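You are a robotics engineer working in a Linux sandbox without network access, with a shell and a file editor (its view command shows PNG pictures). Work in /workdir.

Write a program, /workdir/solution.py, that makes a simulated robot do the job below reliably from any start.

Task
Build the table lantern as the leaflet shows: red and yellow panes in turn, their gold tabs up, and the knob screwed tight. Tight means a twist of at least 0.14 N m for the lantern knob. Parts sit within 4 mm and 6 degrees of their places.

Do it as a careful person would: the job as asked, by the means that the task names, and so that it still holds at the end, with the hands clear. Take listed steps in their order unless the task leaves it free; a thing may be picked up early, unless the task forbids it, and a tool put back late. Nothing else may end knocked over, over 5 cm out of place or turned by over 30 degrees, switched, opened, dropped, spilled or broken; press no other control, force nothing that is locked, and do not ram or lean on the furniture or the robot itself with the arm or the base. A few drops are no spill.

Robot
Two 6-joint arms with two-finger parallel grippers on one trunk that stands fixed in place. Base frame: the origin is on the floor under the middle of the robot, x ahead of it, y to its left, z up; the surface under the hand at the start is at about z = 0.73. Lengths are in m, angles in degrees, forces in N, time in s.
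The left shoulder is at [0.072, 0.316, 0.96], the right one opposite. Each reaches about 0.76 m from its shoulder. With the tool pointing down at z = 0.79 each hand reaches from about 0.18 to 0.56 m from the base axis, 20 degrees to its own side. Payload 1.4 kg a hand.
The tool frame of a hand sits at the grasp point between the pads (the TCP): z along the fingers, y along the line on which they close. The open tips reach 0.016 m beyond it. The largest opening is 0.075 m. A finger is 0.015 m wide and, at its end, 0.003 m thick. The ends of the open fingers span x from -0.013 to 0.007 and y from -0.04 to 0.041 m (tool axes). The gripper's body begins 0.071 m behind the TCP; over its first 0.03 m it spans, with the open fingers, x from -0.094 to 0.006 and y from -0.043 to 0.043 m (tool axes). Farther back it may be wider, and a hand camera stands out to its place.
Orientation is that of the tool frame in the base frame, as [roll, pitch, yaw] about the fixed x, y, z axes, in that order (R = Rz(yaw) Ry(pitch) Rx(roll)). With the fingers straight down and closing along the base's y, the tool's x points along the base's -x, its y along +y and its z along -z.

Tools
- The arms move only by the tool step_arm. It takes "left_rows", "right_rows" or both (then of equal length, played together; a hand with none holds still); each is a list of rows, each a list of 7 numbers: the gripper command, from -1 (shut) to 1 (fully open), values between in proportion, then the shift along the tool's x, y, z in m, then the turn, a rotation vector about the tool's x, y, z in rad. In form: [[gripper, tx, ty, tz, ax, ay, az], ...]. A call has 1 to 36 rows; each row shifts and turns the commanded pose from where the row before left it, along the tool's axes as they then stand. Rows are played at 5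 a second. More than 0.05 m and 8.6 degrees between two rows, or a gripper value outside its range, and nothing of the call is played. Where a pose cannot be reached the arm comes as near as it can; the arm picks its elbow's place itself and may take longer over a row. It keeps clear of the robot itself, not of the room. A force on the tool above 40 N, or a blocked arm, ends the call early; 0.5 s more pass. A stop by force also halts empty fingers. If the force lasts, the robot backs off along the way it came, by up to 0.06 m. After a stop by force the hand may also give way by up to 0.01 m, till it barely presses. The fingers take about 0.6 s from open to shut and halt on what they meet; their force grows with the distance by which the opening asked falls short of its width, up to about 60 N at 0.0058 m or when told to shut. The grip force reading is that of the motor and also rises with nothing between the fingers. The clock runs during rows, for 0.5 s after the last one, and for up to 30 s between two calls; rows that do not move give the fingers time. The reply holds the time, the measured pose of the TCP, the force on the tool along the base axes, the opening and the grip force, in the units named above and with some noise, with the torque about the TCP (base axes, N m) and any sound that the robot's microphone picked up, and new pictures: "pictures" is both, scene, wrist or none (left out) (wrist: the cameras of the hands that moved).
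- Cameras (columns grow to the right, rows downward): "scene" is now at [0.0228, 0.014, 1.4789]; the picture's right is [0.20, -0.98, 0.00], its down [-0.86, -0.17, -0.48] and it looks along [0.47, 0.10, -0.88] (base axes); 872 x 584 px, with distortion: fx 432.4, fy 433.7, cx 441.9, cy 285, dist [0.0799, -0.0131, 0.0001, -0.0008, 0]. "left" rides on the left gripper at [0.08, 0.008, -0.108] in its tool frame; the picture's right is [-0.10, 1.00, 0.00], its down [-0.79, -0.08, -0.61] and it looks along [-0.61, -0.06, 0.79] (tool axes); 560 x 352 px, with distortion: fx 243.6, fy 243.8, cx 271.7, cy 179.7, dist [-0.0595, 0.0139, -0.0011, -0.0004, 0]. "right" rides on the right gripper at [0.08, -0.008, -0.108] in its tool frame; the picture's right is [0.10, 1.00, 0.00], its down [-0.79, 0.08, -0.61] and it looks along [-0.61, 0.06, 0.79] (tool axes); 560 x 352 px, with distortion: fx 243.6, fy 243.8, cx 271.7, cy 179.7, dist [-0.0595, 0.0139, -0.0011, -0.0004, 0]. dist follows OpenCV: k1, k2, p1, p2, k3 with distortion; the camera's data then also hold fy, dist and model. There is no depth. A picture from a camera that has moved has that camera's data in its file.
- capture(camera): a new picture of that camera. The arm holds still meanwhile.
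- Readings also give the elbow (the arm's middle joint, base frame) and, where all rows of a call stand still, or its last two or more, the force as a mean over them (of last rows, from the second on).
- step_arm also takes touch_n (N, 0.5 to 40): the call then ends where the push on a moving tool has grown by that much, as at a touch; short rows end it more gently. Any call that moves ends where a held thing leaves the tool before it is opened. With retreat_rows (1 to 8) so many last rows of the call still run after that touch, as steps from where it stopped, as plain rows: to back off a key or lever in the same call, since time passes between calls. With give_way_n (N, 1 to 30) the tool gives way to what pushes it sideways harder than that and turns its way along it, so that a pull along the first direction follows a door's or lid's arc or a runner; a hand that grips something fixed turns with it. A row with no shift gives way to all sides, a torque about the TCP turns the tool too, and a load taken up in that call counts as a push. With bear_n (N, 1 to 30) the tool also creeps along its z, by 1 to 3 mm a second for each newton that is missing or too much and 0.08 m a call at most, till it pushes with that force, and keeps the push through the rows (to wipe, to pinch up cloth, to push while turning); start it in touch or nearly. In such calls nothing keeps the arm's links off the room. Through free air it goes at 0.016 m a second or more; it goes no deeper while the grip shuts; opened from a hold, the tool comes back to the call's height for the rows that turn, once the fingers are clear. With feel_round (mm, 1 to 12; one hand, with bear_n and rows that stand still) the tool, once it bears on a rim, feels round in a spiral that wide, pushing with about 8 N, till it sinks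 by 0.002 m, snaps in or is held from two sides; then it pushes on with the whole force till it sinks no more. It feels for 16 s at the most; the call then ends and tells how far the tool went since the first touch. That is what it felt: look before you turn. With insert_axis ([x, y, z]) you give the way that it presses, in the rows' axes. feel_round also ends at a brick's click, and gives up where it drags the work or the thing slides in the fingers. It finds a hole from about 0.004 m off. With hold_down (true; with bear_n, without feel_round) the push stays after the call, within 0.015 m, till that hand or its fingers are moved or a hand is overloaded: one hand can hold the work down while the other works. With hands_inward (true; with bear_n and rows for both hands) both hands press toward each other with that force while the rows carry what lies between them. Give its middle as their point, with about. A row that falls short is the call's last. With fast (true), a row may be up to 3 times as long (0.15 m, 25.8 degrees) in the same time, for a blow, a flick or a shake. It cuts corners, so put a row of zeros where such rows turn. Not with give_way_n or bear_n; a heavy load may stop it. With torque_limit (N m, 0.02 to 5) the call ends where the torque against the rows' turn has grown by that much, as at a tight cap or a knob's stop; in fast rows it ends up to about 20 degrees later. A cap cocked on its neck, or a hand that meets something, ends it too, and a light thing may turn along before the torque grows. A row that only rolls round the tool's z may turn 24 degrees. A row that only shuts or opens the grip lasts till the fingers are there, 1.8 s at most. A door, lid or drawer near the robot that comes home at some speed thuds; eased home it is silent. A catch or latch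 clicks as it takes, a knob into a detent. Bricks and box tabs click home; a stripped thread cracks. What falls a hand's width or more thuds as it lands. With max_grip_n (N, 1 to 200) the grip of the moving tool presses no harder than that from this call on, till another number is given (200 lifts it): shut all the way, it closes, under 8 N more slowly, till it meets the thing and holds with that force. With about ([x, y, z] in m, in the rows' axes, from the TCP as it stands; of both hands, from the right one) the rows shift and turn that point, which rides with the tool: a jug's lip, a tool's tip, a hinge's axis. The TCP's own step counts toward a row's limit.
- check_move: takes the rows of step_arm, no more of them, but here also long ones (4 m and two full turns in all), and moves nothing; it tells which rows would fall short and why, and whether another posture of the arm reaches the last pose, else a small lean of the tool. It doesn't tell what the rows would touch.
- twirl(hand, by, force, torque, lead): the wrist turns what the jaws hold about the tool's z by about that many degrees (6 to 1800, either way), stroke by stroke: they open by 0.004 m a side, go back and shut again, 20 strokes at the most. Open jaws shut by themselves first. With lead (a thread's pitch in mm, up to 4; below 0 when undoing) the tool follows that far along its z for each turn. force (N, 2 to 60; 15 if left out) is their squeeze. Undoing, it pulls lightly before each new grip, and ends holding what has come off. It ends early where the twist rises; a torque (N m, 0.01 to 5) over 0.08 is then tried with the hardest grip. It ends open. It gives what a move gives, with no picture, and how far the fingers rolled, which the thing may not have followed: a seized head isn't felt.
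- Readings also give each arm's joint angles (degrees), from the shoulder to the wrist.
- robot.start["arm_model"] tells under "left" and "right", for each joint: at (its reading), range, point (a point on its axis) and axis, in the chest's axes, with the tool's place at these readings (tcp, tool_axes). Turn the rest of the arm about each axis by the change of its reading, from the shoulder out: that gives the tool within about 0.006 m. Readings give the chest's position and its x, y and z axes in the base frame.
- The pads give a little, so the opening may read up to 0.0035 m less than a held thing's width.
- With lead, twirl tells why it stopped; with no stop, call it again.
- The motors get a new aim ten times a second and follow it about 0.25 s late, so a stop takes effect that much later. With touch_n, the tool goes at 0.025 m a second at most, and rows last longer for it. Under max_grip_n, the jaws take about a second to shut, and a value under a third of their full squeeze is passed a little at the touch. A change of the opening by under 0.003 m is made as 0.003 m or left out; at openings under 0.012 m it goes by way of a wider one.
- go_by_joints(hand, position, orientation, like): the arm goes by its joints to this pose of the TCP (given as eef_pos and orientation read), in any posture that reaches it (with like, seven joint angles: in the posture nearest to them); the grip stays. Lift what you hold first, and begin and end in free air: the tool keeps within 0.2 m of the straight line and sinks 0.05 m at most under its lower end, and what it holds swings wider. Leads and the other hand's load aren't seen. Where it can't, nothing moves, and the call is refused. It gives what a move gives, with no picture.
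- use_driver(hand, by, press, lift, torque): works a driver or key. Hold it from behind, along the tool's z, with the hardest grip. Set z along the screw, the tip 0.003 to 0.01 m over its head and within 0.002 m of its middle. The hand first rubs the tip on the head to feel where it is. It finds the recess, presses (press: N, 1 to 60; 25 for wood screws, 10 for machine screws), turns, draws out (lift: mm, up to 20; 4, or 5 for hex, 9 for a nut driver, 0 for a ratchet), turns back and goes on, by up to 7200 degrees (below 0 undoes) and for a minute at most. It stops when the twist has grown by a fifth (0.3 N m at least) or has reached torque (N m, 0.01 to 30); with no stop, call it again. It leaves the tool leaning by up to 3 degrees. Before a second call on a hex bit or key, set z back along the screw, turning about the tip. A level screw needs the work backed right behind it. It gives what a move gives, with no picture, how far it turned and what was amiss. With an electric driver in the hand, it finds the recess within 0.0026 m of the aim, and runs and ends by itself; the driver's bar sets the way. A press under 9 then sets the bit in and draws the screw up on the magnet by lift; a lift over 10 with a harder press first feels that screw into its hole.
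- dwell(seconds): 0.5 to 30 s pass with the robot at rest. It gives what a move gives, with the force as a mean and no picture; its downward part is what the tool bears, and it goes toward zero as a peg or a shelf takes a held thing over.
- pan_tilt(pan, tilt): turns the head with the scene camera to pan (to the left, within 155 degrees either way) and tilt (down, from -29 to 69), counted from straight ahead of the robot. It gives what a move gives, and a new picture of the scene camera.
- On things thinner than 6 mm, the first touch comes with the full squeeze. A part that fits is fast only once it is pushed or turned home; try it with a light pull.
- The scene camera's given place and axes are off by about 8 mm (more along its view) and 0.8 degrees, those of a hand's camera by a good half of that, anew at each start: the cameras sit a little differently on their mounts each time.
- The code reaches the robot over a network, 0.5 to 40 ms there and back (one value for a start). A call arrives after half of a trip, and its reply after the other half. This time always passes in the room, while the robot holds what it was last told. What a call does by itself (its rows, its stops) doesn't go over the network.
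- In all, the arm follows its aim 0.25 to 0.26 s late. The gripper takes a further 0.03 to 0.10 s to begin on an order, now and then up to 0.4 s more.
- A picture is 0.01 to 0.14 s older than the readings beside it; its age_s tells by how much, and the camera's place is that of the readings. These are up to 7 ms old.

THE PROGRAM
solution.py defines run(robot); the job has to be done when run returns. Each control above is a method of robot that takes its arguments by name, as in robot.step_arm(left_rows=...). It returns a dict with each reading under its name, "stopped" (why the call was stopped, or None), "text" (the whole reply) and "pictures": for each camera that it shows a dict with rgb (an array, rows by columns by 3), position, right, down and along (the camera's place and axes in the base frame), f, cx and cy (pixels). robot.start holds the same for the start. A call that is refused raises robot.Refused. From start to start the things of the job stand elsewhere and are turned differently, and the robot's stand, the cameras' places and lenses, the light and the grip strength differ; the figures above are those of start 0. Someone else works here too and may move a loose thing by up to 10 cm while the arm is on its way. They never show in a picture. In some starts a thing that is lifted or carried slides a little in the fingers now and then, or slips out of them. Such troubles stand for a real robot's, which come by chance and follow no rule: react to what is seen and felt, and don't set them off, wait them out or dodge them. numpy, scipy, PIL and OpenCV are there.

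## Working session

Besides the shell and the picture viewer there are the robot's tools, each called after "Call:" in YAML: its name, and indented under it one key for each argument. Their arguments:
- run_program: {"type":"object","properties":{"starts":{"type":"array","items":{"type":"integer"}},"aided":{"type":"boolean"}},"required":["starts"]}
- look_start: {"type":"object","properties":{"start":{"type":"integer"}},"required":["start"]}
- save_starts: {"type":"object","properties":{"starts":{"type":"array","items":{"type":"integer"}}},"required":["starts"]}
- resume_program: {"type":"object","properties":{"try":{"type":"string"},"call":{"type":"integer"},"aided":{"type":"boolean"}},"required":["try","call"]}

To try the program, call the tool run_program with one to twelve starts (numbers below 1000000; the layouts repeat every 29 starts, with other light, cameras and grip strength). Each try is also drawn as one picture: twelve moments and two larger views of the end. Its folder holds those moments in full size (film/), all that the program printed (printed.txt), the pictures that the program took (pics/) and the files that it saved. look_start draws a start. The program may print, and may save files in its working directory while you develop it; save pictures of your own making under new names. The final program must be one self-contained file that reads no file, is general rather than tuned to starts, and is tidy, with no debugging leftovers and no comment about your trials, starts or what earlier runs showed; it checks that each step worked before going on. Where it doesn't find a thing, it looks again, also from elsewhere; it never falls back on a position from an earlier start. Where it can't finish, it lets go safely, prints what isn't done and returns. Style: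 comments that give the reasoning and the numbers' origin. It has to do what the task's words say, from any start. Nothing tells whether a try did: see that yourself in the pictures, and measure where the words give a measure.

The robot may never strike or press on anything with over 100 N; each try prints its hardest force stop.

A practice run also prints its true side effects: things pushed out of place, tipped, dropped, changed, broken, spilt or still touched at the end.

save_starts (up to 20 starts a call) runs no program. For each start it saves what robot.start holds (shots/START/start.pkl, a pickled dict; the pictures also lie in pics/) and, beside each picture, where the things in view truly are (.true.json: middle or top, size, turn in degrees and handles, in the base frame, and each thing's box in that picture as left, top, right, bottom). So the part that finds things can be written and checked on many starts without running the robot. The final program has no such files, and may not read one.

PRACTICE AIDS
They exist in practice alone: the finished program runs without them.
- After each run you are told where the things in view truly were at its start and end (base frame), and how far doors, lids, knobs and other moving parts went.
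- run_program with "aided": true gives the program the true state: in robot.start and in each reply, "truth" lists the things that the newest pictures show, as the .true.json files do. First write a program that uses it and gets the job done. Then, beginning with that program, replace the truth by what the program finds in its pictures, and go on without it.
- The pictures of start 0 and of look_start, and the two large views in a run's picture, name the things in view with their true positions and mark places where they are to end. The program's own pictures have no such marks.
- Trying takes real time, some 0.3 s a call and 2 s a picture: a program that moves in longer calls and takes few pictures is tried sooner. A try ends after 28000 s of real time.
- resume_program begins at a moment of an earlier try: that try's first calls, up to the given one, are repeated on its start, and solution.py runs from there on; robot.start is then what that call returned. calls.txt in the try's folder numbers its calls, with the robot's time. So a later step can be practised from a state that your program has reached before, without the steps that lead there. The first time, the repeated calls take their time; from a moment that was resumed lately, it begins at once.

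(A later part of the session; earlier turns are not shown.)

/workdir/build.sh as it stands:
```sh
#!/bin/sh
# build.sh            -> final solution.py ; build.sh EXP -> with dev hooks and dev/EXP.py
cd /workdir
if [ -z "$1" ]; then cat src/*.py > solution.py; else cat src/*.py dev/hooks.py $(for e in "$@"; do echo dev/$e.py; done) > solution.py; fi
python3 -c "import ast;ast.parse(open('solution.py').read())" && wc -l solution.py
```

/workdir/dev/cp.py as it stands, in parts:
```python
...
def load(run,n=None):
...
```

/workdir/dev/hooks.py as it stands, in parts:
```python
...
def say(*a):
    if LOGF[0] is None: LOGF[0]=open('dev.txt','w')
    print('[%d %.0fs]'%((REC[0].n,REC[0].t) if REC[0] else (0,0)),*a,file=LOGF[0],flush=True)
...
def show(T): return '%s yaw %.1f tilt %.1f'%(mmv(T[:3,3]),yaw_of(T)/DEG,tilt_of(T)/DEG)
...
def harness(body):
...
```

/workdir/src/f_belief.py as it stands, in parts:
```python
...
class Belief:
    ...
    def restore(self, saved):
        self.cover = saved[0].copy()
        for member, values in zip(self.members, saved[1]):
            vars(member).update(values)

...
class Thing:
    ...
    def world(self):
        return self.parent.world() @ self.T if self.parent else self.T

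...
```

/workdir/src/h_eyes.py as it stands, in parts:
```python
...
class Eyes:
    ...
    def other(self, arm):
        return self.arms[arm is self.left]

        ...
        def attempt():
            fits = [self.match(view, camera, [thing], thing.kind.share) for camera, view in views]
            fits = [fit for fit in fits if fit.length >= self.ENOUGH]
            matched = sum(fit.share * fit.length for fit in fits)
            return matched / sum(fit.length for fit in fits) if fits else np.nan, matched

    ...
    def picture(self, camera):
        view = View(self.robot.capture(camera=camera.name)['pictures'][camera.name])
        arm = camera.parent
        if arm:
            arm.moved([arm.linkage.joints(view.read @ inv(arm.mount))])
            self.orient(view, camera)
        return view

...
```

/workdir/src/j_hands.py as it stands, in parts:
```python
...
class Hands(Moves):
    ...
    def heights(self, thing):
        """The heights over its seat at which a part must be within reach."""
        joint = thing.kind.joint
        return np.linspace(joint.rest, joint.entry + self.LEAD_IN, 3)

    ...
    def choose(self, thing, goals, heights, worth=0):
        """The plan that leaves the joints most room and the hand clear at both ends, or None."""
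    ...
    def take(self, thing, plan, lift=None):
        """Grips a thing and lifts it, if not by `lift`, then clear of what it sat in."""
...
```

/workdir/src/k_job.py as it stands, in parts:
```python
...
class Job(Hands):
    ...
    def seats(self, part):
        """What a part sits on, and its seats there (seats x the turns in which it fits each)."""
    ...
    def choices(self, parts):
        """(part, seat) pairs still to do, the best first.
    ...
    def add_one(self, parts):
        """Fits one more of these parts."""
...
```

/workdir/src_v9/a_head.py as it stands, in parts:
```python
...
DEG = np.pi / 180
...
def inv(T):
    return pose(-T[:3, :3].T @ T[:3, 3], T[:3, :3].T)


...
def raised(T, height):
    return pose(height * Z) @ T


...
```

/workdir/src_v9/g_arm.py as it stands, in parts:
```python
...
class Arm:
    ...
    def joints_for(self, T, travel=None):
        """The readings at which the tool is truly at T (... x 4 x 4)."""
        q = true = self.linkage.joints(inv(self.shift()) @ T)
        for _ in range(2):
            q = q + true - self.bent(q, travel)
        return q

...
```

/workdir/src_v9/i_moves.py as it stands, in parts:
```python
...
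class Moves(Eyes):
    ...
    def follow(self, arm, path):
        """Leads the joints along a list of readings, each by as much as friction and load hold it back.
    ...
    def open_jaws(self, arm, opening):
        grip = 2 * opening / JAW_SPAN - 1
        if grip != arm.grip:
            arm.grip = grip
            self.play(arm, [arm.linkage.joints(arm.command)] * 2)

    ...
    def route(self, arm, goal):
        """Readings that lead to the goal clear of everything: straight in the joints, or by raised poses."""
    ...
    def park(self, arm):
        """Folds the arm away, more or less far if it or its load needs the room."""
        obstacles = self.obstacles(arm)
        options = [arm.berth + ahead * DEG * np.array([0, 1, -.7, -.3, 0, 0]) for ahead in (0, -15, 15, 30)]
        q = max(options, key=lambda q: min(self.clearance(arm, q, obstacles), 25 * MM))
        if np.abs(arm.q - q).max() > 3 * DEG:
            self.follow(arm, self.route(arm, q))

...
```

```bash
cd /workdir; cat > dev/res.py <<'EOF'
def patched(name,n,robot):
    job=restore(name,n); job.robot=robot; job.random=np.random.default_rng(0)
    for a in job.arms: a.berth=np.array([45 * np.sign(a.linkage.base[1]), -25, 105, 75, 0, 0]) * DEG
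    return job
def dropping(job,share,parts):
    def fetch(thing,plan,goal,heights):
        del job.fetch
        arm=plan.arm; job.park(job.other(arm)); job.take(thing,plan)
        path=job.route(arm,arm.joints_for(raised(goal,heights[-1])@inv(thing.T)))
        job.follow(arm,path[:max(1,int(share*len(path)))]); say('DROP at',show(thing.world()))
        job.open_jaws(arm,arm.holding.opening)
    def first():
        job.fetch=fetch if not hasattr(job,'dropped') else job.fetch; job.dropped=1
        try: return job.add_one(parts)
        finally: job.__dict__.pop('fetch',None)
    n=sum(bool(p.fitted) for p in parts)
    job.attempt(first); del job.dropped
EOF
cat > dev/r1.py <<'EOF'
def body(robot):
    job=patched('036_start56',316,robot)
    part,k=job.choices(job.panes)[0]; base,seats=job.seats(part); goals=base.world()@seats[k]
    plan=job.choose(part,goals,job.heights(part)); job.fetch(part,plan,goals[plan.goal],job.heights(part))
    job.attempt(job.finish); job.picture(job.head)
    dropping(job,0.3,job.panes)
    job.attempt(job.finish); job.picture(job.head)
    while not all(p.fitted for p in job.panes): job.attempt(job.add_one,job.panes)
    job.attempt(job.finish); job.picture(job.head)
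run=harness(body)
EOF
./build.sh res r1
```

```text
2514 solution.py
```

Call:
resume_program:
  try: "036_start56"
  call: 316

```text
start 56: the program ran to its end; ended at 1151 s after 229 calls; force stops 0; side effects: none; picture: runs/039_start56/film.png
truly, at the start (base frame, m): lantern foot middle [0.399, 0.136, 0.75], turned -92.0 degrees; battery candle middle [0.544, 0.077, 0.777], turned 3.0 degrees; lantern post middle [0.305, 0.367, 0.82], turned -163.0 degrees; lantern post middle [0.358, 0.383, 0.82], turned -163.0 degrees; lantern post middle [0.41, 0.4, 0.82], turned -163.0 degrees; lantern post middle [0.321, 0.315, 0.82], turned -163.0 degrees; lantern post middle [0.374, 0.332, 0.82], turned -163.0 degrees; lantern post middle [0.426, 0.348, 0.82], turned -163.0 degrees; fish pane middle [0.336, 0.507, 0.82], turned -94.0 degrees; blossom pane middle [0.384, 0.504, 0.82], turned -94.0 degrees; fish pane middle [0.483, 0.497, 0.82], turned -94.0 degrees; blossom pane middle [0.436, 0.5, 0.82], turned -94.0 degrees; fish pane middle [0.533, 0.494, 0.82], turned -94.0 degrees; blossom pane middle [0.583, 0.491, 0.82], turned -94.0 degrees; crown frame middle [0.34, -0.144, 0.736], turned -71.0 degrees; lantern roof middle [0.583, -0.159, 0.779], turned -6.0 degrees
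truly, at the end (base frame, m): lantern foot middle [0.399, 0.136, 0.75], turned -92.0 degrees; battery candle middle [0.399, 0.136, 0.803], turned 1.0 degrees; lantern post middle [0.471, 0.092, 0.827], turned -149.0 degrees; lantern post middle [0.396, 0.051, 0.827], turned 148.0 degrees; lantern post middle [0.324, 0.096, 0.827], turned 127.0 degrees; lantern post middle [0.473, 0.177, 0.827], turned 118.0 degrees; lantern post middle [0.401, 0.221, 0.827], turned 178.0 degrees; lantern post middle [0.326, 0.181, 0.827], turned 133.0 degrees; fish pane middle [0.36, 0.073, 0.832], turned 148.0 degrees; blossom pane middle [0.432, 0.558, 0.766], turned -4.0 degrees; fish pane middle [0.472, 0.134, 0.832], turned -91.0 degrees; blossom pane middle [0.437, 0.199, 0.832], turned 148.0 degrees; fish pane middle [0.535, 0.494, 0.82], turned -94.0 degrees; blossom pane middle [0.585, 0.491, 0.82], turned -94.0 degrees; crown frame middle [0.399, 0.136, 0.891], turned -32.0 degrees; lantern roof middle [0.583, -0.159, 0.779], turned -6.0 degrees
Trouble: the pane slipped out of the fingers
Trouble: the rack is not where it was
Trouble: the pane does not show from near
Trouble: the pane does not show from near
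Trouble: the pane does not show from near
Trouble: the pane does not show from near
Trouble: the pane does not show from near
", line 2483, in run
    try: body(REC[0])
         ~~~~^^^^^^^^
  File "solution.py", line 2512, in body
    while not all(p.fitted for p in job.panes): job.attempt(job.add_one,job.panes)
                                                ~~~~~~~~~~~^^^^^^^^^^^^^^^^^^^^^^^
  File "solution.py", line 2478, in _attempt
    def _attempt(job,*a,f=Job.attempt): checkpoint(job); return f(job,*a)
                                                                ~^^^^^^^^
  File "solution.py", line 2335, in attempt
    raise Trouble('a step failed five times')
<run_path>.Trouble: a step failed five times
```

```bash
cd /workdir; grep -v "see \|orient\|line to\|settle" runs/039_start56/dev.txt | cut -c1-170 | sed -n 1,60p; ls runs/039_start56/film | head -20
```

```text
[316 0s] > watch right [440.  189.9 921.5] 0.4363 2.585 . []
[317 536s] < watch True q [ 34.   9.  70.  62. -27. -32.] d 0.43
[317 536s] > take pane1 plan(left w5)
[324 550s]   shut 40 gap 4.1
[327 568s] CHECKPOINT 327 cpu 13
[327 568s] > finish
[327 568s]   > shunt pane1
[327 568s]     > watch right [338.3 498.4 792. ] 0.4363 -1.638 . []
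[327 568s]     < watch False q [ 34.   9.  70.  62. -27. -32.] d 0.75
[327 568s]     > park right
[329 584s]     > watch right [338.3 498.4 792. ] 0.4363 -1.638 . []
[331 597s]     < watch True q [70. 34. 82.  7. -5. -2.] d 0.43
[331 597s]     > insert pane1 rack [   0. -125.   14.] yaw 0.0 tilt 0.0
[338 600s]       > sink pane1 rack [   0. -125.   14.] yaw 0.0 tilt 0.0
[344 611s]       < sink True rel [ 0.3  0.  -0.1 -0.1 -0.   0. ]
[347 611s]       > let_go left
[353 617s]     < insert None rel [ 0.1 -0.  -0.  -2.1  0.1 -0.4]
[353 617s]   > withdraw
[354 620s]     > park right
[357 633s]     > park left
[359 636s] CHECKPOINT 359 cpu 25
[359 636s] > add_one [pane0 pane1 pane2 pane3 pane4 pane5]
[360 636s]   > park right
[360 636s]   > take pane1 plan(left w5)
[367 650s]     shut 40 gap 4.1
[369 657s] DROP at [385.2 425.8 883.5] yaw -120.3 tilt 6.2
[370 658s] TROUBLE in add_one the pane slipped out of the fingers
[370 658s] > take_stock None
[370 658s]   > withdraw
[371 659s]     > park left
[373 663s]     > park right
[374 663s]   > find . scene pane1
[374 663s]   < find True [461.7 618.7 732.5] yaw -10.9 tilt 90.0
[374 663s] > add_one [pane0 pane1 pane2 pane3 pane4 pane5]
[375 663s]   > peer [447.2 543.9 732.5]
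[375 663s]     > watch left [447.2 543.9 732.5] 0.9599 None
[377 677s]     < watch True q [38. 40. 70. 66. 12. 79.] d 0.28
[378 677s]   > find . left pane1
[378 677s]   < find True [464.4 619.5 732.5] yaw -10.8 tilt 90.0
[378 677s]   > watch right [327.3 130.2 922. ] 0.4363 3.107 . []
[379 690s]   < watch True q [ 49. -10. 118.  19. -22. -16.] d 0.28
[379 690s]   > take pane2 plan(left w60)
[384 697s] TROUBLE in take the rack is not where it was
[384 697s] > take_stock rack
[384 697s]   > withdraw
[385 698s]     > park right
[388 708s]     > park left
[390 712s]   > find . scene rack
[390 712s]   < find False [463.3 490.4 729.7] yaw -93.8 tilt 0.2
[390 712s]   > find . scene rack
[390 712s]   < find False [463.3 490.4 729.7] yaw -93.8 tilt 0.2
[390 712s] > add_one [pane0 pane1 pane2 pane3 pane4 pane5]
[391 712s]   > find . scene rack
[391 712s]   < find False [463.3 490.4 729.7] yaw -93.8 tilt 0.2
[391 712s]   > peer [469.6 414.4 730. ]
[391 712s]     > watch left [469.6 414.4 730. ] 0.9599 None
[393 738s]     < watch True q [  6.  33.  85.  58. -22. -87.] d 0.28
[394 738s]     > find . left rack
[394 738s]     < find True [465.1 488.9 730. ] yaw -93.7 tilt 0.0
[394 738s]   > peer [447.7 544.3 732.5]
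00_0s.png
01_95s.png
02_199s.png
03_320s.png
04_512s.png
05_636s.png
06_800s.png
07_847s.png
08_910s.png
09_948s.png
10_1124s.png
11_1151s.png
```

View /workdir/runs/039_start56/film.png

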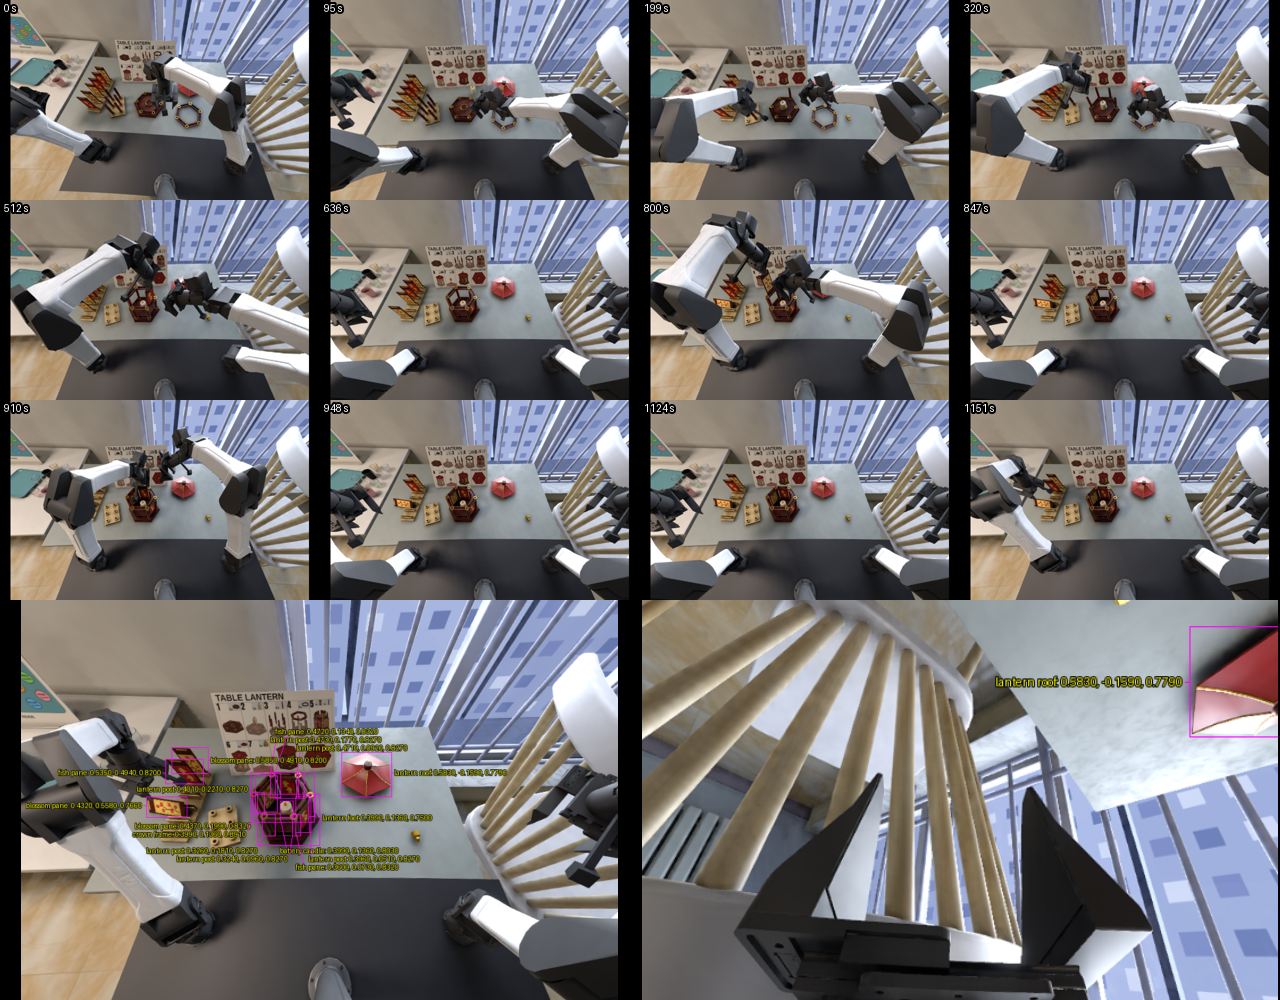

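```bash
cd /workdir; export OMP_NUM_THREADS=1 OPENBLAS_NUM_THREADS=1; cat > /tmp/t5.py <<'EOF'
import pickle,glob,re,numpy as np
for f in sorted(glob.glob('/workdir/runs/03[0-6]*/dev.txt')):
    L=[l for l in open(f) if 'slipped' in l and 'TROUBLE' in l]
    if not L: continue
    log=pickle.load(open(f.replace('dev.txt','log.pkl'),'rb')); by={r.get('_n'):(k,kw,r) for k,kw,r in log[1:]}
    for l in L:
        n=int(l[1:].split()[0]); k,kw,r=by[n]; side=[s for s in('left','right') if s+'_rows' in kw][0]
        m=n
        while 'max_grip_n' not in by[m][1]: m-=1
        p0=np.array(by[m][2][side+'_eef_pos']); p=np.array(r[side+'_eef_pos'])
        print(f[14:25],l.split('the ')[1].split()[0],((p-p0)*1000).round(),'dt %.1f'%(r['time_s']-by[m][2]['time_s']),'rows',len(kw[side+'_rows']),r['stopped'],'gap',r[side+'_finger_gap'],[x for x in r['text'].split('\n') if 'sound' in x])
EOF
python3 /tmp/t5.py
```

```text
033_start71 crown [ 3.  1. 42.] dt 3.1 rows 14 stopped in row 11 (right hand): the held thing left the tool; the commanded pose is now the measured one gap 0.0 []
033_start76 pane [-0. -1. 27.] dt 3.1 rows 12 stopped in row 7 (left hand): the held thing left the tool; the commanded pose is now the measured one gap 0.0324 []
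033_start77 knob [-0.  0. 42.] dt 3.9 rows 11 stopped in row 11 (right hand): the held thing left the tool; the commanded pose is now the measured one gap 0.0 []
034_start29 roof [ 9. -1. 43.] dt 2.4 rows 14 stopped in row 7 (right hand): the held thing left the tool; the commanded pose is now the measured one gap 0.0 []
034_start37 crown [ 40.  64. 174.] dt 6.7 rows 26 stopped in row 9 (right hand): the held thing left the tool; the commanded pose is now the measured one gap 0.0 []
034_start37 pane [ 0. -1. 25.] dt 2.4 rows 12 stopped in row 7 (left hand): the held thing left the tool; the commanded pose is now the measured one gap 0.0408 []
034_start37 knob [-1.  2. 25.] dt 2.7 rows 11 stopped in row 6 (right hand): the held thing left the tool; the commanded pose is now the measured one gap 0.0 []
034_start39 crown [ 3.  1. 40.] dt 2.9 rows 14 stopped in row 11 (right hand): the held thing left the tool; the commanded pose is now the measured one gap 0.0 []
034_start40 pane [ 1.  1. 33.] dt 2.7 rows 12 stopped in row 9 (left hand): the held thing left the tool; the commanded pose is now the measured one gap 0.0367 []
```

```bash
cd /workdir; export OMP_NUM_THREADS=1 OPENBLAS_NUM_THREADS=1; (HOOKS=1 python3 dev/sim.py 6 > /tmp/s1.txt 2>&1 &); python3 dev/sim.py 13 > /tmp/s2.txt 2>&1; sleep 45; cat /tmp/s1.txt /tmp/s2.txt | cut -c1-300; rm -rf src_v9; cp -r src src_v9; ./build.sh events full
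```

```text
13 [1000. 1000.] sim 752 cpu 95 calls 349 pics 262 foot[465 -54] conv -10.0 best 6.7 of 579 [foot->[392  -6]] caR30/31 poL25/16 poL25/18 poL25/24 poL25/27 poL25/32 poL25/34 crR20/26 paL30/17 paL50/16 paL40/16 paL45/16 paL45/17 paL40/27 roR25/18 knR65/37 screwR 16
2523 solution.py
```

```bash
sleep 30; cat /tmp/s1.txt | cut -c1-300
```

```text
(no output)
```

```bash
sleep 20; cat /tmp/s1.txt | cut -c1-300; ps aux | grep sim.py | head -3; tail -3 /tmp/hk/dev.txt | cut -c1-200
```

```text
6 [1000. 1000.] sim 797 cpu 186 calls 358 pics 262 foot[354 145] conv 13.0 [knob->[ 276 -120]] caR25/18 poL5/15 poL5/20 poL25/33 poL25/39 poL25/39 poL25/39 crL20/35 paL30/20 paL30/19 paL25/17 paL25/18 paL35/16 paL30/17 roR40/18 knR80/36 screwL 17
agent    14606  0.0  0.0   4320  2660 ?        S    05:17   0:00 grep sim.py
[0 0s]   > withdraw
[0 0s]     > park right
[0 0s]     > park left
```

Call:
run_program:
  starts: [33,43,47,48,54,79,96,100,104,122,87,59]

```text
start 33: the program ran to its end; ended at 1488 s after 786 calls; force stops 0; side effects: none; picture: runs/040_start33/film.png
truly, at the start (base frame, m): lantern foot middle [0.422, -0.053, 0.75], turned -103.0 degrees; battery candle middle [0.608, -0.144, 0.777], turned -145.0 degrees; lantern post middle [0.441, 0.175, 0.82], turned -180.0 degrees; lantern post middle [0.496, 0.175, 0.82], turned -180.0 degrees; lantern post middle [0.551, 0.175, 0.82], turned -180.0 degrees; lantern post middle [0.441, 0.121, 0.82], turned -180.0 degrees; lantern post middle [0.496, 0.121, 0.82], turned -180.0 degrees; lantern post middle [0.551, 0.121, 0.82], turned -180.0 degrees; fish pane middle [0.275, 0.291, 0.82], turned -75.0 degrees; blossom pane middle [0.321, 0.303, 0.82], turned -75.0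 degrees; fish pane middle [0.418, 0.328, 0.82], turned -75.0 degrees; blossom pane middle [0.372, 0.317, 0.82], turned -75.0 degrees; fish pane middle [0.466, 0.341, 0.82], turned -75.0 degrees; blossom pane middle [0.514, 0.353, 0.82], turned -75.0 degrees; crown frame middle [0.359, -0.342, 0.736], turned -79.0 degrees; lantern roof middle [0.595, -0.422, 0.779], turned -63.0 degrees
truly, at the end (base frame, m): lantern foot middle [0.374, -0.017, 0.75], turned -104.0 degrees; battery candle middle [0.374, -0.016, 0.803], turned -113.0 degrees; lantern post middle [0.456, 0.007, 0.827], turned 150.0 degrees; lantern post middle [0.395, 0.066, 0.827], turned 151.0 degrees; lantern post middle [0.354, -0.099, 0.827], turned 151.0 degrees; lantern post middle [0.292, -0.041, 0.827], turned 135.0 degrees; lantern post middle [0.313, 0.042, 0.827], turned 151.0 degrees; fish pane middle [0.322, -0.069, 0.832], turned -45.0 degrees; blossom pane middle [0.425, 0.036, 0.832], turned -45.0 degrees; fish pane middle [0.354, 0.054, 0.832], turned -165.0 degrees; blossom pane middle [0.303, 0.001, 0.832], turned -105.0 degrees; crown frame middle [0.374, -0.017, 0.891], turned -44.0 degrees; lantern roof middle [0.374, -0.017, 0.938], turned 14.0 degrees; lantern knob middle [0.374, -0.017, 0.993], turned -75.0 degrees; pane rack middle [0.395, 0.322, 0.75], turned -75.0 degrees
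The lantern is built and its knob is tight.

start 43: the program ran to its end; ended at 1903 s after 1131 calls; force stops 0; side effects: ln pane is still touched; picture: runs/040_start43/film.png
truly, at the start (base frame, m): lantern foot middle [0.366, -0.061, 0.75], turned -96.0 degrees; battery candle middle [0.553, -0.243, 0.777], turned -120.0 degrees; lantern post middle [0.325, 0.174, 0.82], turned -173.0 degrees; lantern post middle [0.379, 0.181, 0.82], turned -173.0 degrees; lantern post middle [0.434, 0.188, 0.82], turned -173.0 degrees; lantern post middle [0.332, 0.12, 0.82], turned -173.0 degrees; lantern post middle [0.386, 0.127, 0.82], turned -173.0 degrees; lantern post middle [0.441, 0.135, 0.82], turned -173.0 degrees; fish pane middle [0.355, 0.305, 0.82], turned -88.0 degrees; blossom pane middle [0.403, 0.307, 0.82], turned -88.0 degrees; fish pane middle [0.502, 0.312, 0.82], turned -88.0 degrees; blossom pane middle [0.455, 0.31, 0.82], turned -88.0 degrees; fish pane middle [0.552, 0.314, 0.82], turned -88.0 degrees; blossom pane middle [0.602, 0.316, 0.82], turned -88.0 degrees; crown frame middle [0.339, -0.329, 0.736], turned -64.0 degrees; lantern roof middle [0.631, -0.5, 0.779], turned 120.0 degrees
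truly, at the end (base frame, m): lantern foot middle [0.339, -0.049, 0.75], turned -108.0 degrees; battery candle middle [0.338, -0.049, 0.803], turned -78.0 degrees; lantern post middle [0.397, -0.113, 0.827], turned 129.0 degrees; lantern post middle [0.423, -0.032, 0.827], turned 158.0 degrees; lantern post middle [0.366, 0.032, 0.827], turned 160.0 degrees; lantern post middle [0.313, -0.13, 0.827], turned 162.0 degrees; lantern post middle [0.256, -0.067, 0.827], turned 146.0 degrees; lantern post middle [0.282, 0.014, 0.827], turned 147.0 degrees; fish pane middle [0.394, 0.0, 0.832], turned -48.0 degrees; blossom pane middle [0.285, -0.099, 0.832], turned -49.0 degrees; fish pane middle [0.354, -0.121, 0.832], turned -168.0 degrees; blossom pane middle [0.324, 0.023, 0.832], turned -168.0 degrees; fish pane middle [0.269, -0.027, 0.832], turned -108.0 degrees; blossom pane middle [0.561, 0.318, 0.821], turned -86.0 degrees; crown frame middle [0.339, -0.049, 0.891], turned -48.0 degrees; lantern roof middle [0.631, -0.5, 0.779], turned 120.0 degrees
Trouble: the pane does not go into its seat
Trouble: the pane does not go into its seat
Trouble: the pane does not go into its seat
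Trouble: the pane does not go into its seat
Trouble: the pane does not go into its seat
Giving up: a step failed five times
Trouble: the pane is not where it was
Trouble: the pane is not where it was
Trouble: the pane is not where it was
Trouble: the pane does not go into its seat
Trouble: the pane does not go into its seat
Giving up: a step failed five times
Not done: fit 1 x pane, fit 1 x roof, fit 1 x knob, screw the knob tight

start 47: the program ran to its end; ended at 1497 s after 777 calls; force stops 0; side effects: none; picture: runs/040_start47/film.png
truly, at the start (base frame, m): lantern foot middle [0.498, -0.007, 0.75], turned -74.0 degrees; battery candle middle [0.573, -0.193, 0.777], turned -31.0 degrees; lantern post middle [0.277, 0.241, 0.82], turned 175.0 degrees; lantern post middle [0.332, 0.236, 0.82], turned 175.0 degrees; lantern post middle [0.386, 0.231, 0.82], turned 175.0 degrees; lantern post middle [0.272, 0.187, 0.82], turned 175.0 degrees; lantern post middle [0.327, 0.182, 0.82], turned 175.0 degrees; lantern post middle [0.382, 0.178, 0.82], turned 175.0 degrees; fish pane middle [0.333, 0.407, 0.82], turned -103.0 degrees; blossom pane middle [0.379, 0.396, 0.82], turned -103.0 degrees; fish pane middle [0.476, 0.373, 0.82], turned -103.0 degrees; blossom pane middle [0.43, 0.384, 0.82], turned -103.0 degrees; fish pane middle [0.525, 0.361, 0.82], turned -103.0 degrees; blossom pane middle [0.573, 0.349, 0.82], turned -103.0 degrees; crown frame middle [0.396, -0.332, 0.736], turned -165.0 degrees; lantern roof middle [0.677, -0.387, 0.779], turned 8.0 degrees
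truly, at the end (base frame, m): lantern foot middle [0.418, 0.004, 0.75], turned -73.0 degrees; battery candle middle [0.419, 0.005, 0.803], turned 1.0 degrees; lantern post middle [0.477, 0.066, 0.827], turned -164.0 degrees; lantern post middle [0.394, 0.086, 0.827], turned 151.0 degrees; lantern post middle [0.36, -0.058, 0.827], turned 148.0 degrees; lantern post middle [0.335, 0.024, 0.827], turned 151.0 degrees; blossom pane middle [0.437, 0.075, 0.832], turned 166.0 degrees; fish pane middle [0.401, -0.067, 0.832], turned 166.0 degrees; blossom pane middle [0.348, -0.017, 0.832], turned 106.0 degrees; fish pane middle [0.365, 0.055, 0.832], turned -134.0 degrees; blossom pane middle [0.47, -0.048, 0.832], turned -134.0 degrees; crown frame middle [0.418, 0.004, 0.891], turned -134.0 degrees; lantern roof middle [0.418, 0.004, 0.938], turned 45.0 degrees; lantern knob middle [0.418, 0.004, 0.993], turned -137.0 degrees; pane rack middle [0.453, 0.378, 0.75], turned -103.0 degrees; post holder middle [0.329, 0.21, 0.746], turned -95.0 degrees
Trouble: the foot is not where it was
The lantern is built and its knob is tight.

start 48: the program ran to its end; ended at 1459 s after 772 calls; force stops 0; side effects: none; picture: runs/040_start48/film.png
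truly, at the start (base frame, m): lantern foot middle [0.405, -0.03, 0.75], turned -90.0 degrees; battery candle middle [0.517, -0.187, 0.777], turned -98.0 degrees; lantern post middle [0.258, 0.204, 0.82], turned 168.0 degrees; lantern post middle [0.312, 0.193, 0.82], turned 168.0 degrees; lantern post middle [0.365, 0.182, 0.82], turned 168.0 degrees; lantern post middle [0.247, 0.151, 0.82], turned 168.0 degrees; lantern post middle [0.301, 0.14, 0.82], turned 168.0 degrees; lantern post middle [0.355, 0.129, 0.82], turned 168.0 degrees; fish pane middle [0.34, 0.393, 0.82], turned -107.0 degrees; blossom pane middle [0.385, 0.38, 0.82], turned -107.0 degrees; fish pane middle [0.481, 0.351, 0.82], turned -107.0 degrees; blossom pane middle [0.436, 0.365, 0.82], turned -107.0 degrees; fish pane middle [0.529, 0.337, 0.82], turned -107.0 degrees; blossom pane middle [0.577, 0.323, 0.82], turned -107.0 degrees; crown frame middle [0.305, -0.281, 0.736], turned -78.0 degrees; lantern roof middle [0.663, -0.432, 0.779], turned -62.0 degrees
truly, at the end (base frame, m): lantern foot middle [0.381, -0.023, 0.75], turned -66.0 degrees; lantern post middle [0.331, -0.092, 0.827], turned -171.0 degrees; lantern post middle [0.297, -0.014, 0.827], turned 144.0 degrees; lantern post middle [0.466, -0.032, 0.827], turned -127.0 degrees; lantern post middle [0.432, 0.046, 0.827], turned -157.0 degrees; lantern post middle [0.347, 0.055, 0.827], turned 159.0 degrees; fish pane middle [0.372, -0.096, 0.832], turned 173.0 degrees; blossom pane middle [0.313, -0.052, 0.832], turned 113.0 degrees; fish pane middle [0.448, 0.007, 0.832], turned 113.0 degrees; blossom pane middle [0.389, 0.05, 0.832], turned 173.0 degrees; fish pane middle [0.323, 0.021, 0.832], turned -127.0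 degrees; blossom pane middle [0.44, -0.067, 0.832], turned -127.0 degrees; crown frame middle [0.381, -0.023, 0.891], turned -127.0 degrees; lantern roof middle [0.381, -0.023, 0.938], turned -8.0 degrees; lantern knob middle [0.381, -0.023, 0.993], turned 156.0 degrees; pane rack middle [0.458, 0.358, 0.75], turned -107.0 degrees
The lantern is built and its knob is tight.

start 54: the program ran to its end; ended at 1407 s after 756 calls; force stops 0; side effects: none; picture: runs/040_start54/film.png
truly, at the start (base frame, m): lantern foot middle [0.411, 0.068, 0.75], turned 175.0 degrees; battery candle middle [0.543, -0.188, 0.777], turned -137.0 degrees; lantern post middle [0.331, 0.315, 0.82], turned 166.0 degrees; lantern post middle [0.384, 0.301, 0.82], turned 166.0 degrees; lantern post middle [0.438, 0.288, 0.82], turned 166.0 degrees; lantern post middle [0.318, 0.262, 0.82], turned 166.0 degrees; lantern post middle [0.371, 0.249, 0.82], turned 166.0 degrees; lantern post middle [0.424, 0.236, 0.82], turned 166.0 degrees; fish pane middle [0.244, 0.402, 0.82], turned -82.0 degrees; blossom pane middle [0.291, 0.408, 0.82], turned -82.0 degrees; fish pane middle [0.39, 0.423, 0.82], turned -82.0 degrees; blossom pane middle [0.343, 0.416, 0.82], turned -82.0 degrees; fish pane middle [0.439, 0.43, 0.82], turned -82.0 degrees; blossom pane middle [0.489, 0.437, 0.82], turned -82.0 degrees; crown frame middle [0.392, -0.188, 0.736], turned -75.0 degrees; lantern roof middle [0.376, -0.449, 0.779], turned 4.0 degrees
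truly, at the end (base frame, m): lantern foot middle [0.411, 0.068, 0.75], turned 175.0 degrees; lantern post middle [0.362, -0.002, 0.827], turned 114.0 degrees; lantern post middle [0.326, 0.076, 0.827], turned 114.0 degrees; lantern post middle [0.496, 0.06, 0.827], turned 84.0 degrees; lantern post middle [0.46, 0.137, 0.827], turned 160.0 degrees; lantern post middle [0.375, 0.145, 0.827], turned 144.0 degrees; blossom pane middle [0.418, 0.141, 0.832], turned 174.0 degrees; fish pane middle [0.478, 0.098, 0.832], turned -66.0 degrees; blossom pane middle [0.344, 0.037, 0.832], turned 114.0 degrees; fish pane middle [0.35, 0.11, 0.832], turned -126.0 degrees; blossom pane middle [0.471, 0.025, 0.832], turned -126.0 degrees; crown frame middle [0.411, 0.068, 0.891], turned -65.0 degrees; lantern roof middle [0.411, 0.068, 0.938], turned 53.0 degrees; lantern knob middle [0.411, 0.068, 0.993], turned -142.0 degrees; pane rack middle [0.366, 0.419, 0.75], turned -82.0 degrees; post holder middle [0.377, 0.275, 0.746], turned -104.0 degrees
The lantern is built and its knob is tight.

start 79: the program ran to its end; ended at 1390 s after 751 calls; force stops 0; side effects: none; picture: runs/040_start79/film.png
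truly, at the start (base frame, m): lantern foot middle [0.445, 0.081, 0.75], turned 11.0 degrees; battery candle middle [0.545, -0.102, 0.777], turned -34.0 degrees; lantern post middle [0.269, 0.319, 0.82], turned -166.0 degrees; lantern post middle [0.323, 0.333, 0.82], turned -166.0 degrees; lantern post middle [0.376, 0.346, 0.82], turned -166.0 degrees; lantern post middle [0.282, 0.267, 0.82], turned -166.0 degrees; lantern post middle [0.335, 0.28, 0.82], turned -166.0 degrees; lantern post middle [0.389, 0.293, 0.82], turned -166.0 degrees; fish pane middle [0.274, 0.44, 0.82], turned -78.0 degrees; blossom pane middle [0.32, 0.45, 0.82], turned -78.0 degrees; fish pane middle [0.418, 0.47, 0.82], turned -78.0 degrees; blossom pane middle [0.372, 0.461, 0.82], turned -78.0 degrees; fish pane middle [0.467, 0.481, 0.82], turned -78.0 degrees; blossom pane middle [0.516, 0.491, 0.82], turned -78.0 degrees; crown frame middle [0.375, -0.179, 0.736], turned -82.0 degrees; lantern roof middle [0.591, -0.299, 0.779], turned -92.0 degrees
truly, at the end (base frame, m): lantern foot middle [0.445, 0.08, 0.75], turned 11.0 degrees; lantern post middle [0.418, 0.0, 0.827], turned 72.0 degrees; lantern post middle [0.362, 0.064, 0.827], turned 129.0 degrees; lantern post middle [0.529, 0.097, 0.827], turned 116.0 degrees; lantern post middle [0.473, 0.161, 0.827], turned 115.0 degrees; lantern post middle [0.389, 0.144, 0.827], turned 161.0 degrees; blossom pane middle [0.501, 0.129, 0.832], turned 130.0 degrees; fish pane middle [0.39, 0.032, 0.832], turned 131.0 degrees; blossom pane middle [0.376, 0.106, 0.832], turned -110.0 degrees; fish pane middle [0.432, 0.153, 0.832], turned -170.0 degrees; blossom pane middle [0.459, 0.008, 0.832], turned -170.0 degrees; crown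 frame middle [0.445, 0.081, 0.891], turned -49.0 degrees; lantern roof middle [0.445, 0.081, 0.938], turned -50.0 degrees; lantern knob middle [0.445, 0.081, 0.993], turned -140.0 degrees; post holder middle [0.329, 0.306, 0.746], turned -76.0 degrees; pane rack middle [0.395, 0.465, 0.75], turned -78.0 degrees
The lantern is built and its knob is tight.

start 96: the program ran to its end; ended at 1512 s after 837 calls; force stops 0; side effects: none; picture: runs/040_start96/film.png
truly, at the start (base frame, m): lantern foot middle [0.406, 0.008, 0.75], turned 177.0 degrees; battery candle middle [0.595, 0.115, 0.777], turned -77.0 degrees; lantern post middle [0.335, 0.208, 0.82], turned 178.0 degrees; lantern post middle [0.39, 0.206, 0.82], turned 178.0 degrees; lantern post middle [0.445, 0.204, 0.82], turned 178.0 degrees; lantern post middle [0.333, 0.154, 0.82], turned 178.0 degrees; lantern post middle [0.388, 0.152, 0.82], turned 178.0 degrees; lantern post middle [0.443, 0.15, 0.82], turned 178.0 degrees; fish pane middle [0.476, 0.312, 0.82], turned -87.0 degrees; blossom pane middle [0.523, 0.314, 0.82], turned -87.0 degrees; fish pane middle [0.623, 0.318, 0.82], turned -87.0 degrees; blossom pane middle [0.576, 0.316, 0.82], turned -87.0 degrees; fish pane middle [0.673, 0.32, 0.82], turned -87.0 degrees; blossom pane middle [0.723, 0.323, 0.82], turned -87.0 degrees; crown frame middle [0.396, -0.248, 0.736], turned -77.0 degrees; lantern roof middle [0.58, -0.323, 0.779], turned -87.0 degrees
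truly, at the end (base frame, m): lantern foot middle [0.364, 0.001, 0.75], turned 165.0 degrees; battery candle middle [0.364, 0.0, 0.803], turned -77.0 degrees; lantern post middle [0.425, 0.06, 0.827], turned 165.0 degrees; lantern post middle [0.343, 0.083, 0.827], turned 149.0 degrees; lantern post middle [0.303, -0.059, 0.827], turned 134.0 degrees; lantern post middle [0.282, 0.024, 0.827], turned 149.0 degrees; fish pane middle [0.384, 0.072, 0.832], turned -16.0 degrees; blossom pane middle [0.436, 0.019, 0.832], turned -76.0 degrees; fish pane middle [0.415, -0.052, 0.832], turned -136.0 degrees; blossom pane middle [0.344, -0.07, 0.832], turned 164.0 degrees; fish pane middle [0.293, -0.018, 0.832], turned -76.0 degrees; blossom pane middle [0.312, 0.053, 0.832], turned -136.0 degrees; crown frame middle [0.364, 0.001, 0.891], turned -16.0 degrees; lantern roof middle [0.364, 0.001, 0.938], turned -18.0 degrees; lantern knob middle [0.364, 0.001, 0.993], turned 80.0 degrees
Trouble: the knob slipped out of the fingers
Trouble: the knob slipped out of the fingers
The lantern is built and its knob is tight.

start 100: the program ran to its end; ended at 1431 s after 781 calls; force stops 0; side effects: none; picture: runs/040_start100/film.png
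truly, at the start (base frame, m): lantern foot middle [0.464, -0.053, 0.75], turned 167.0 degrees; battery candle middle [0.622, -0.254, 0.777], turned 70.0 degrees; lantern post middle [0.41, 0.171, 0.82], turned -164.0 degrees; lantern post middle [0.463, 0.186, 0.82], turned -164.0 degrees; lantern post middle [0.516, 0.201, 0.82], turned -164.0 degrees; lantern post middle [0.424, 0.119, 0.82], turned -164.0 degrees; lantern post middle [0.477, 0.134, 0.82], turned -164.0 degrees; lantern post middle [0.53, 0.149, 0.82], turned -164.0 degrees; fish pane middle [0.392, 0.299, 0.82], turned -75.0 degrees; blossom pane middle [0.437, 0.311, 0.82], turned -75.0 degrees; fish pane middle [0.534, 0.338, 0.82], turned -75.0 degrees; blossom pane middle [0.488, 0.325, 0.82], turned -75.0 degrees; fish pane middle [0.582, 0.351, 0.82], turned -75.0 degrees; blossom pane middle [0.63, 0.364, 0.82], turned -75.0 degrees; crown frame middle [0.406, -0.311, 0.736], turned -81.0 degrees; lantern roof middle [0.568, -0.478, 0.779], turned -111.0 degrees
truly, at the end (base frame, m): lantern foot middle [0.372, -0.016, 0.75], turned 155.0 degrees; battery candle middle [0.372, -0.015, 0.803], turned 104.0 degrees; lantern post middle [0.441, 0.034, 0.827], turned 168.0 degrees; lantern post middle [0.364, 0.069, 0.827], turned 171.0 degrees; lantern post middle [0.302, -0.065, 0.827], turned 154.0 degrees; lantern post middle [0.295, 0.02, 0.827], turned 155.0 degrees; fish pane middle [0.404, 0.051, 0.832], turned -26.0 degrees; blossom pane middle [0.445, -0.01, 0.832], turned -86.0 degrees; fish pane middle [0.299, -0.023, 0.832], turned -86.0 degrees; blossom pane middle [0.33, 0.045, 0.832], turned -146.0 degrees; crown frame middle [0.372, -0.016, 0.891], turned -25.0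 degrees; lantern roof middle [0.372, -0.016, 0.938], turned -27.0 degrees; lantern knob middle [0.372, -0.016, 0.993], turned -147.0 degrees
The lantern is built and its knob is tight.

start 104: the program ran to its end; ended at 1385 s after 757 calls; force stops 0; side effects: none; picture: runs/040_start104/film.png
truly, at the start (base frame, m): lantern foot middle [0.357, 0.07, 0.75], turned 0.0 degrees; battery candle middle [0.544, -0.163, 0.777], turned -59.0 degrees; lantern post middle [0.329, 0.263, 0.82], turned -151.0 degrees; lantern post middle [0.378, 0.289, 0.82], turned -151.0 degrees; lantern post middle [0.426, 0.316, 0.82], turned -151.0 degrees; lantern post middle [0.355, 0.216, 0.82], turned -151.0 degrees; lantern post middle [0.404, 0.242, 0.82], turned -151.0 degrees; lantern post middle [0.452, 0.269, 0.82], turned -151.0 degrees; fish pane middle [0.336, 0.412, 0.82], turned -91.0 degrees; blossom pane middle [0.383, 0.411, 0.82], turned -91.0 degrees; fish pane middle [0.483, 0.409, 0.82], turned -91.0 degrees; blossom pane middle [0.436, 0.41, 0.82], turned -91.0 degrees; fish pane middle [0.533, 0.407, 0.82], turned -91.0 degrees; blossom pane middle [0.583, 0.406, 0.82], turned -91.0 degrees; crown frame middle [0.361, -0.18, 0.736], turned 114.0 degrees; lantern roof middle [0.624, -0.417, 0.779], turned -111.0 degrees
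truly, at the end (base frame, m): lantern foot middle [0.357, 0.07, 0.75], turned 0.0 degrees; lantern post middle [0.314, -0.004, 0.827], turned 152.0 degrees; lantern post middle [0.272, 0.07, 0.827], turned 151.0 degrees; lantern post middle [0.442, 0.069, 0.827], turned -151.0 degrees; lantern post middle [0.4, 0.143, 0.827], turned -165.0 degrees; lantern post middle [0.315, 0.144, 0.827], turned 149.0 degrees; fish pane middle [0.421, 0.105, 0.832], turned 119.0 degrees; blossom pane middle [0.292, 0.034, 0.832], turned 119.0 degrees; fish pane middle [0.294, 0.108, 0.832], turned -121.0 degrees; blossom pane middle [0.359, 0.143, 0.832], turned 178.0 degrees; blossom pane middle [0.42, 0.032, 0.832], turned -122.0 degrees; crown frame middle [0.357, 0.07, 0.891], turned 119.0 degrees; lantern roof middle [0.357, 0.07, 0.938], turned -63.0 degrees; lantern knob middle [0.357, 0.07, 0.993], turned -85.0 degrees; post holder middle [0.39, 0.266, 0.746], turned -61.0 degrees; pane rack middle [0.46, 0.409, 0.75], turned -91.0 degrees
The lantern is built and its knob is tight.

start 122: the program ran to its end; ended at 1612 s after 787 calls; force stops 0; side effects: none; picture: runs/040_start122/film.png
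truly, at the start (base frame, m): lantern foot middle [0.354, 0.145, 0.75], turned -93.0 degrees; battery candle middle [0.341, -0.259, 0.777], turned -143.0 degrees; lantern post middle [0.188, 0.377, 0.82], turned 172.0 degrees; lantern post middle [0.242, 0.37, 0.82], turned 172.0 degrees; lantern post middle [0.297, 0.362, 0.82], turned 172.0 degrees; lantern post middle [0.18, 0.324, 0.82], turned 172.0 degrees; lantern post middle [0.235, 0.316, 0.82], turned 172.0 degrees; lantern post middle [0.289, 0.308, 0.82], turned 172.0 degrees; fish pane middle [0.196, 0.467, 0.82], turned -71.0 degrees; blossom pane middle [0.24, 0.483, 0.82], turned -71.0 degrees; fish pane middle [0.335, 0.516, 0.82], turned -71.0 degrees; blossom pane middle [0.29, 0.5, 0.82], turned -71.0 degrees; fish pane middle [0.382, 0.532, 0.82], turned -71.0 degrees; blossom pane middle [0.429, 0.548, 0.82], turned -71.0 degrees; crown frame middle [0.26, -0.11, 0.736], turned -170.0 degrees; lantern roof middle [0.618, -0.225, 0.779], turned 127.0 degrees
truly, at the end (base frame, m): lantern foot middle [0.354, 0.145, 0.75], turned -93.0 degrees; battery candle middle [0.354, 0.145, 0.803], turned -26.0 degrees; lantern post middle [0.43, 0.184, 0.827], turned -137.0 degrees; lantern post middle [0.359, 0.23, 0.827], turned 43.0 degrees; lantern post middle [0.283, 0.191, 0.827], turned 131.0 degrees; lantern post middle [0.35, 0.06, 0.827], turned 40.0 degrees; lantern post middle [0.279, 0.106, 0.827], turned 169.0 degrees; fish pane middle [0.314, 0.084, 0.832], turned 146.0 degrees; blossom pane middle [0.396, 0.206, 0.832], turned 146.0 degrees; fish pane middle [0.321, 0.211, 0.832], turned -153.0 degrees; blossom pane middle [0.281, 0.148, 0.832], turned -94.0 degrees; crown frame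 middle [0.354, 0.145, 0.891], turned -93.0 degrees; lantern roof middle [0.354, 0.145, 0.938], turned 145.0 degrees; lantern knob middle [0.354, 0.145, 0.993], turned 167.0 degrees; post holder middle [0.238, 0.343, 0.746], turned -98.0 degrees; pane rack middle [0.312, 0.508, 0.75], turned -71.0 degrees
The lantern is built and its knob is tight.

start 87: the program ran to its end; ended at 1386 s after 759 calls; force stops 0; side effects: none; picture: runs/040_start87/film.png
truly, at the start (base frame, m): lantern foot middle [0.391, 0.089, 0.75], turned -84.0 degrees; battery candle middle [0.603, -0.191, 0.777], turned -112.0 degrees; lantern post middle [0.378, 0.34, 0.82], turned -180.0 degrees; lantern post middle [0.433, 0.34, 0.82], turned -180.0 degrees; lantern post middle [0.488, 0.34, 0.82], turned -180.0 degrees; lantern post middle [0.379, 0.286, 0.82], turned -180.0 degrees; lantern post middle [0.434, 0.286, 0.82], turned -180.0 degrees; lantern post middle [0.489, 0.287, 0.82], turned -180.0 degrees; fish pane middle [0.365, 0.531, 0.82], turned -116.0 degrees; blossom pane middle [0.407, 0.511, 0.82], turned -116.0 degrees; fish pane middle [0.497, 0.467, 0.82], turned -116.0 degrees; blossom pane middle [0.455, 0.488, 0.82], turned -116.0 degrees; fish pane middle [0.542, 0.445, 0.82], turned -116.0 degrees; blossom pane middle [0.587, 0.424, 0.82], turned -116.0 degrees; crown frame middle [0.366, -0.203, 0.736], turned -74.0 degrees; lantern roof middle [0.659, -0.37, 0.779], turned 109.0 degrees
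truly, at the end (base frame, m): lantern foot middle [0.391, 0.089, 0.75], turned -84.0 degrees; battery candle middle [0.391, 0.089, 0.803], turned -76.0 degrees; lantern post middle [0.399, 0.004, 0.827], turned 137.0 degrees; lantern post middle [0.322, 0.04, 0.827], turned 139.0 degrees; lantern post middle [0.314, 0.124, 0.827], turned 140.0 degrees; lantern post middle [0.46, 0.138, 0.827], turned 154.0 degrees; lantern post middle [0.383, 0.173, 0.827], turned 155.0 degrees; fish pane middle [0.423, 0.155, 0.832], turned 155.0 degrees; blossom pane middle [0.36, 0.022, 0.832], turned 155.0 degrees; blossom pane middle [0.348, 0.148, 0.832], turned -145.0 degrees; fish pane middle [0.317, 0.082, 0.832], turned -85.0 degrees; crown frame middle [0.391, 0.089, 0.891], turned -25.0 degrees; lantern roof middle [0.391, 0.089, 0.938], turned 154.0 degrees; lantern knob middle [0.391, 0.089, 0.993], turned -122.0 degrees; post holder middle [0.433, 0.313, 0.746], turned -90.0 degrees; pane rack middle [0.476, 0.478, 0.75], turned -116.0 degrees
The lantern is built and its knob is tight.

start 59: the program ran to its end; ended at 1430 s after 778 calls; force stops 0; side effects: none; picture: runs/040_start59/film.png
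truly, at the start (base frame, m): lantern foot middle [0.413, 0.037, 0.75], turned -176.0 degrees; battery candle middle [0.532, -0.124, 0.777], turned -70.0 degrees; lantern post middle [0.364, 0.253, 0.82], turned 176.0 degrees; lantern post middle [0.419, 0.249, 0.82], turned 176.0 degrees; lantern post middle [0.474, 0.245, 0.82], turned 176.0 degrees; lantern post middle [0.36, 0.199, 0.82], turned 176.0 degrees; lantern post middle [0.415, 0.195, 0.82], turned 176.0 degrees; lantern post middle [0.47, 0.191, 0.82], turned 176.0 degrees; fish pane middle [0.391, 0.371, 0.82], turned -87.0 degrees; blossom pane middle [0.438, 0.373, 0.82], turned -87.0 degrees; fish pane middle [0.538, 0.377, 0.82], turned -87.0 degrees; blossom pane middle [0.491, 0.375, 0.82], turned -87.0 degrees; fish pane middle [0.588, 0.379, 0.82], turned -87.0 degrees; blossom pane middle [0.638, 0.382, 0.82], turned -87.0 degrees; crown frame middle [0.297, -0.201, 0.736], turned -80.0 degrees; lantern roof middle [0.525, -0.309, 0.779], turned -82.0 degrees
truly, at the end (base frame, m): lantern foot middle [0.413, 0.037, 0.75], turned -176.0 degrees; lantern post middle [0.461, -0.034, 0.827], turned 137.0 degrees; lantern post middle [0.376, -0.04, 0.827], turned 122.0 degrees; lantern post middle [0.328, 0.031, 0.827], turned 122.0 degrees; lantern post middle [0.498, 0.043, 0.827], turned 170.0 degrees; lantern post middle [0.45, 0.113, 0.827], turned 170.0 degrees; lantern post middle [0.365, 0.107, 0.827], turned 152.0 degrees; fish pane middle [0.352, -0.004, 0.832], turned 123.0 degrees; blossom pane middle [0.474, 0.079, 0.832], turned 123.0 degrees; fish pane middle [0.408, 0.11, 0.832], turned -177.0 degrees; blossom pane middle [0.347, 0.069, 0.832], turned -117.0 degrees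; crown frame middle [0.413, 0.037, 0.891], turned -176.0 degrees; lantern roof middle [0.413, 0.037, 0.938], turned -58.0 degrees; lantern knob middle [0.413, 0.037, 0.993], turned -134.0 degrees; post holder middle [0.417, 0.222, 0.746], turned -94.0 degrees; pane rack middle [0.515, 0.376, 0.75], turned -87.0 degrees
The lantern is built and its knob is tight.
```

```bash
cd /workdir; grep -n "CHECKPOINT\|> take \|TROUBLE" runs/040_start43/dev.txt | tail -32 | cut -c1-150
```

```text
358:[145 330s]   > take post3 plan(left w16)
418:[176 377s] CHECKPOINT 176 cpu 148
431:[178 386s]   > take post2 plan(left w16)
491:[208 428s] CHECKPOINT 208 cpu 165
502:[210 438s]   > take post5 plan(left w16)
559:[241 486s] CHECKPOINT 241 cpu 184
569:[243 497s]   > take post4 plan(left w16)
629:[274 542s] CHECKPOINT 274 cpu 201
639:[277 552s]   > take crown plan(right w22)
686:[306 596s] CHECKPOINT 306 cpu 217
699:[309 608s]   > take pane5 plan(left w5)
779:[358 694s] CHECKPOINT 358 cpu 242
788:[360 703s]   > take pane4 plan(left w5)
851:[395 763s] CHECKPOINT 395 cpu 264
862:[397 773s]   > take pane3 plan(left w60)
917:[431 826s] CHECKPOINT 431 cpu 283
927:[433 834s]   > take pane2 plan(left w60)
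980:[470 892s] CHECKPOINT 470 cpu 300
990:[472 904s]   > take pane1 plan(left w60)
1043:[503 953s] CHECKPOINT 503 cpu 314
1051:[505 959s]   > take pane0 plan(left w60)
1136:[581 1052s] TROUBLE in insert the pane does not go into its seat
1236:[647 1150s] TROUBLE in insert the pane does not go into its seat
1336:[721 1257s] TROUBLE in insert the pane does not go into its seat
1436:[792 1359s] TROUBLE in insert the pane does not go into its seat
1536:[861 1459s] TROUBLE in insert the pane does not go into its seat
1537:[861 1459s] CHECKPOINT 861 cpu 432
1583:[892 1512s] TROUBLE in insert the pane is not where it was
1621:[909 1557s] TROUBLE in insert the pane is not where it was
1695:[964 1643s] TROUBLE in insert the pane is not where it was
1808:[1044 1766s] TROUBLE in insert the pane does not go into its seat
1938:[1131 1903s] TROUBLE in insert the pane does not go into its seat
```

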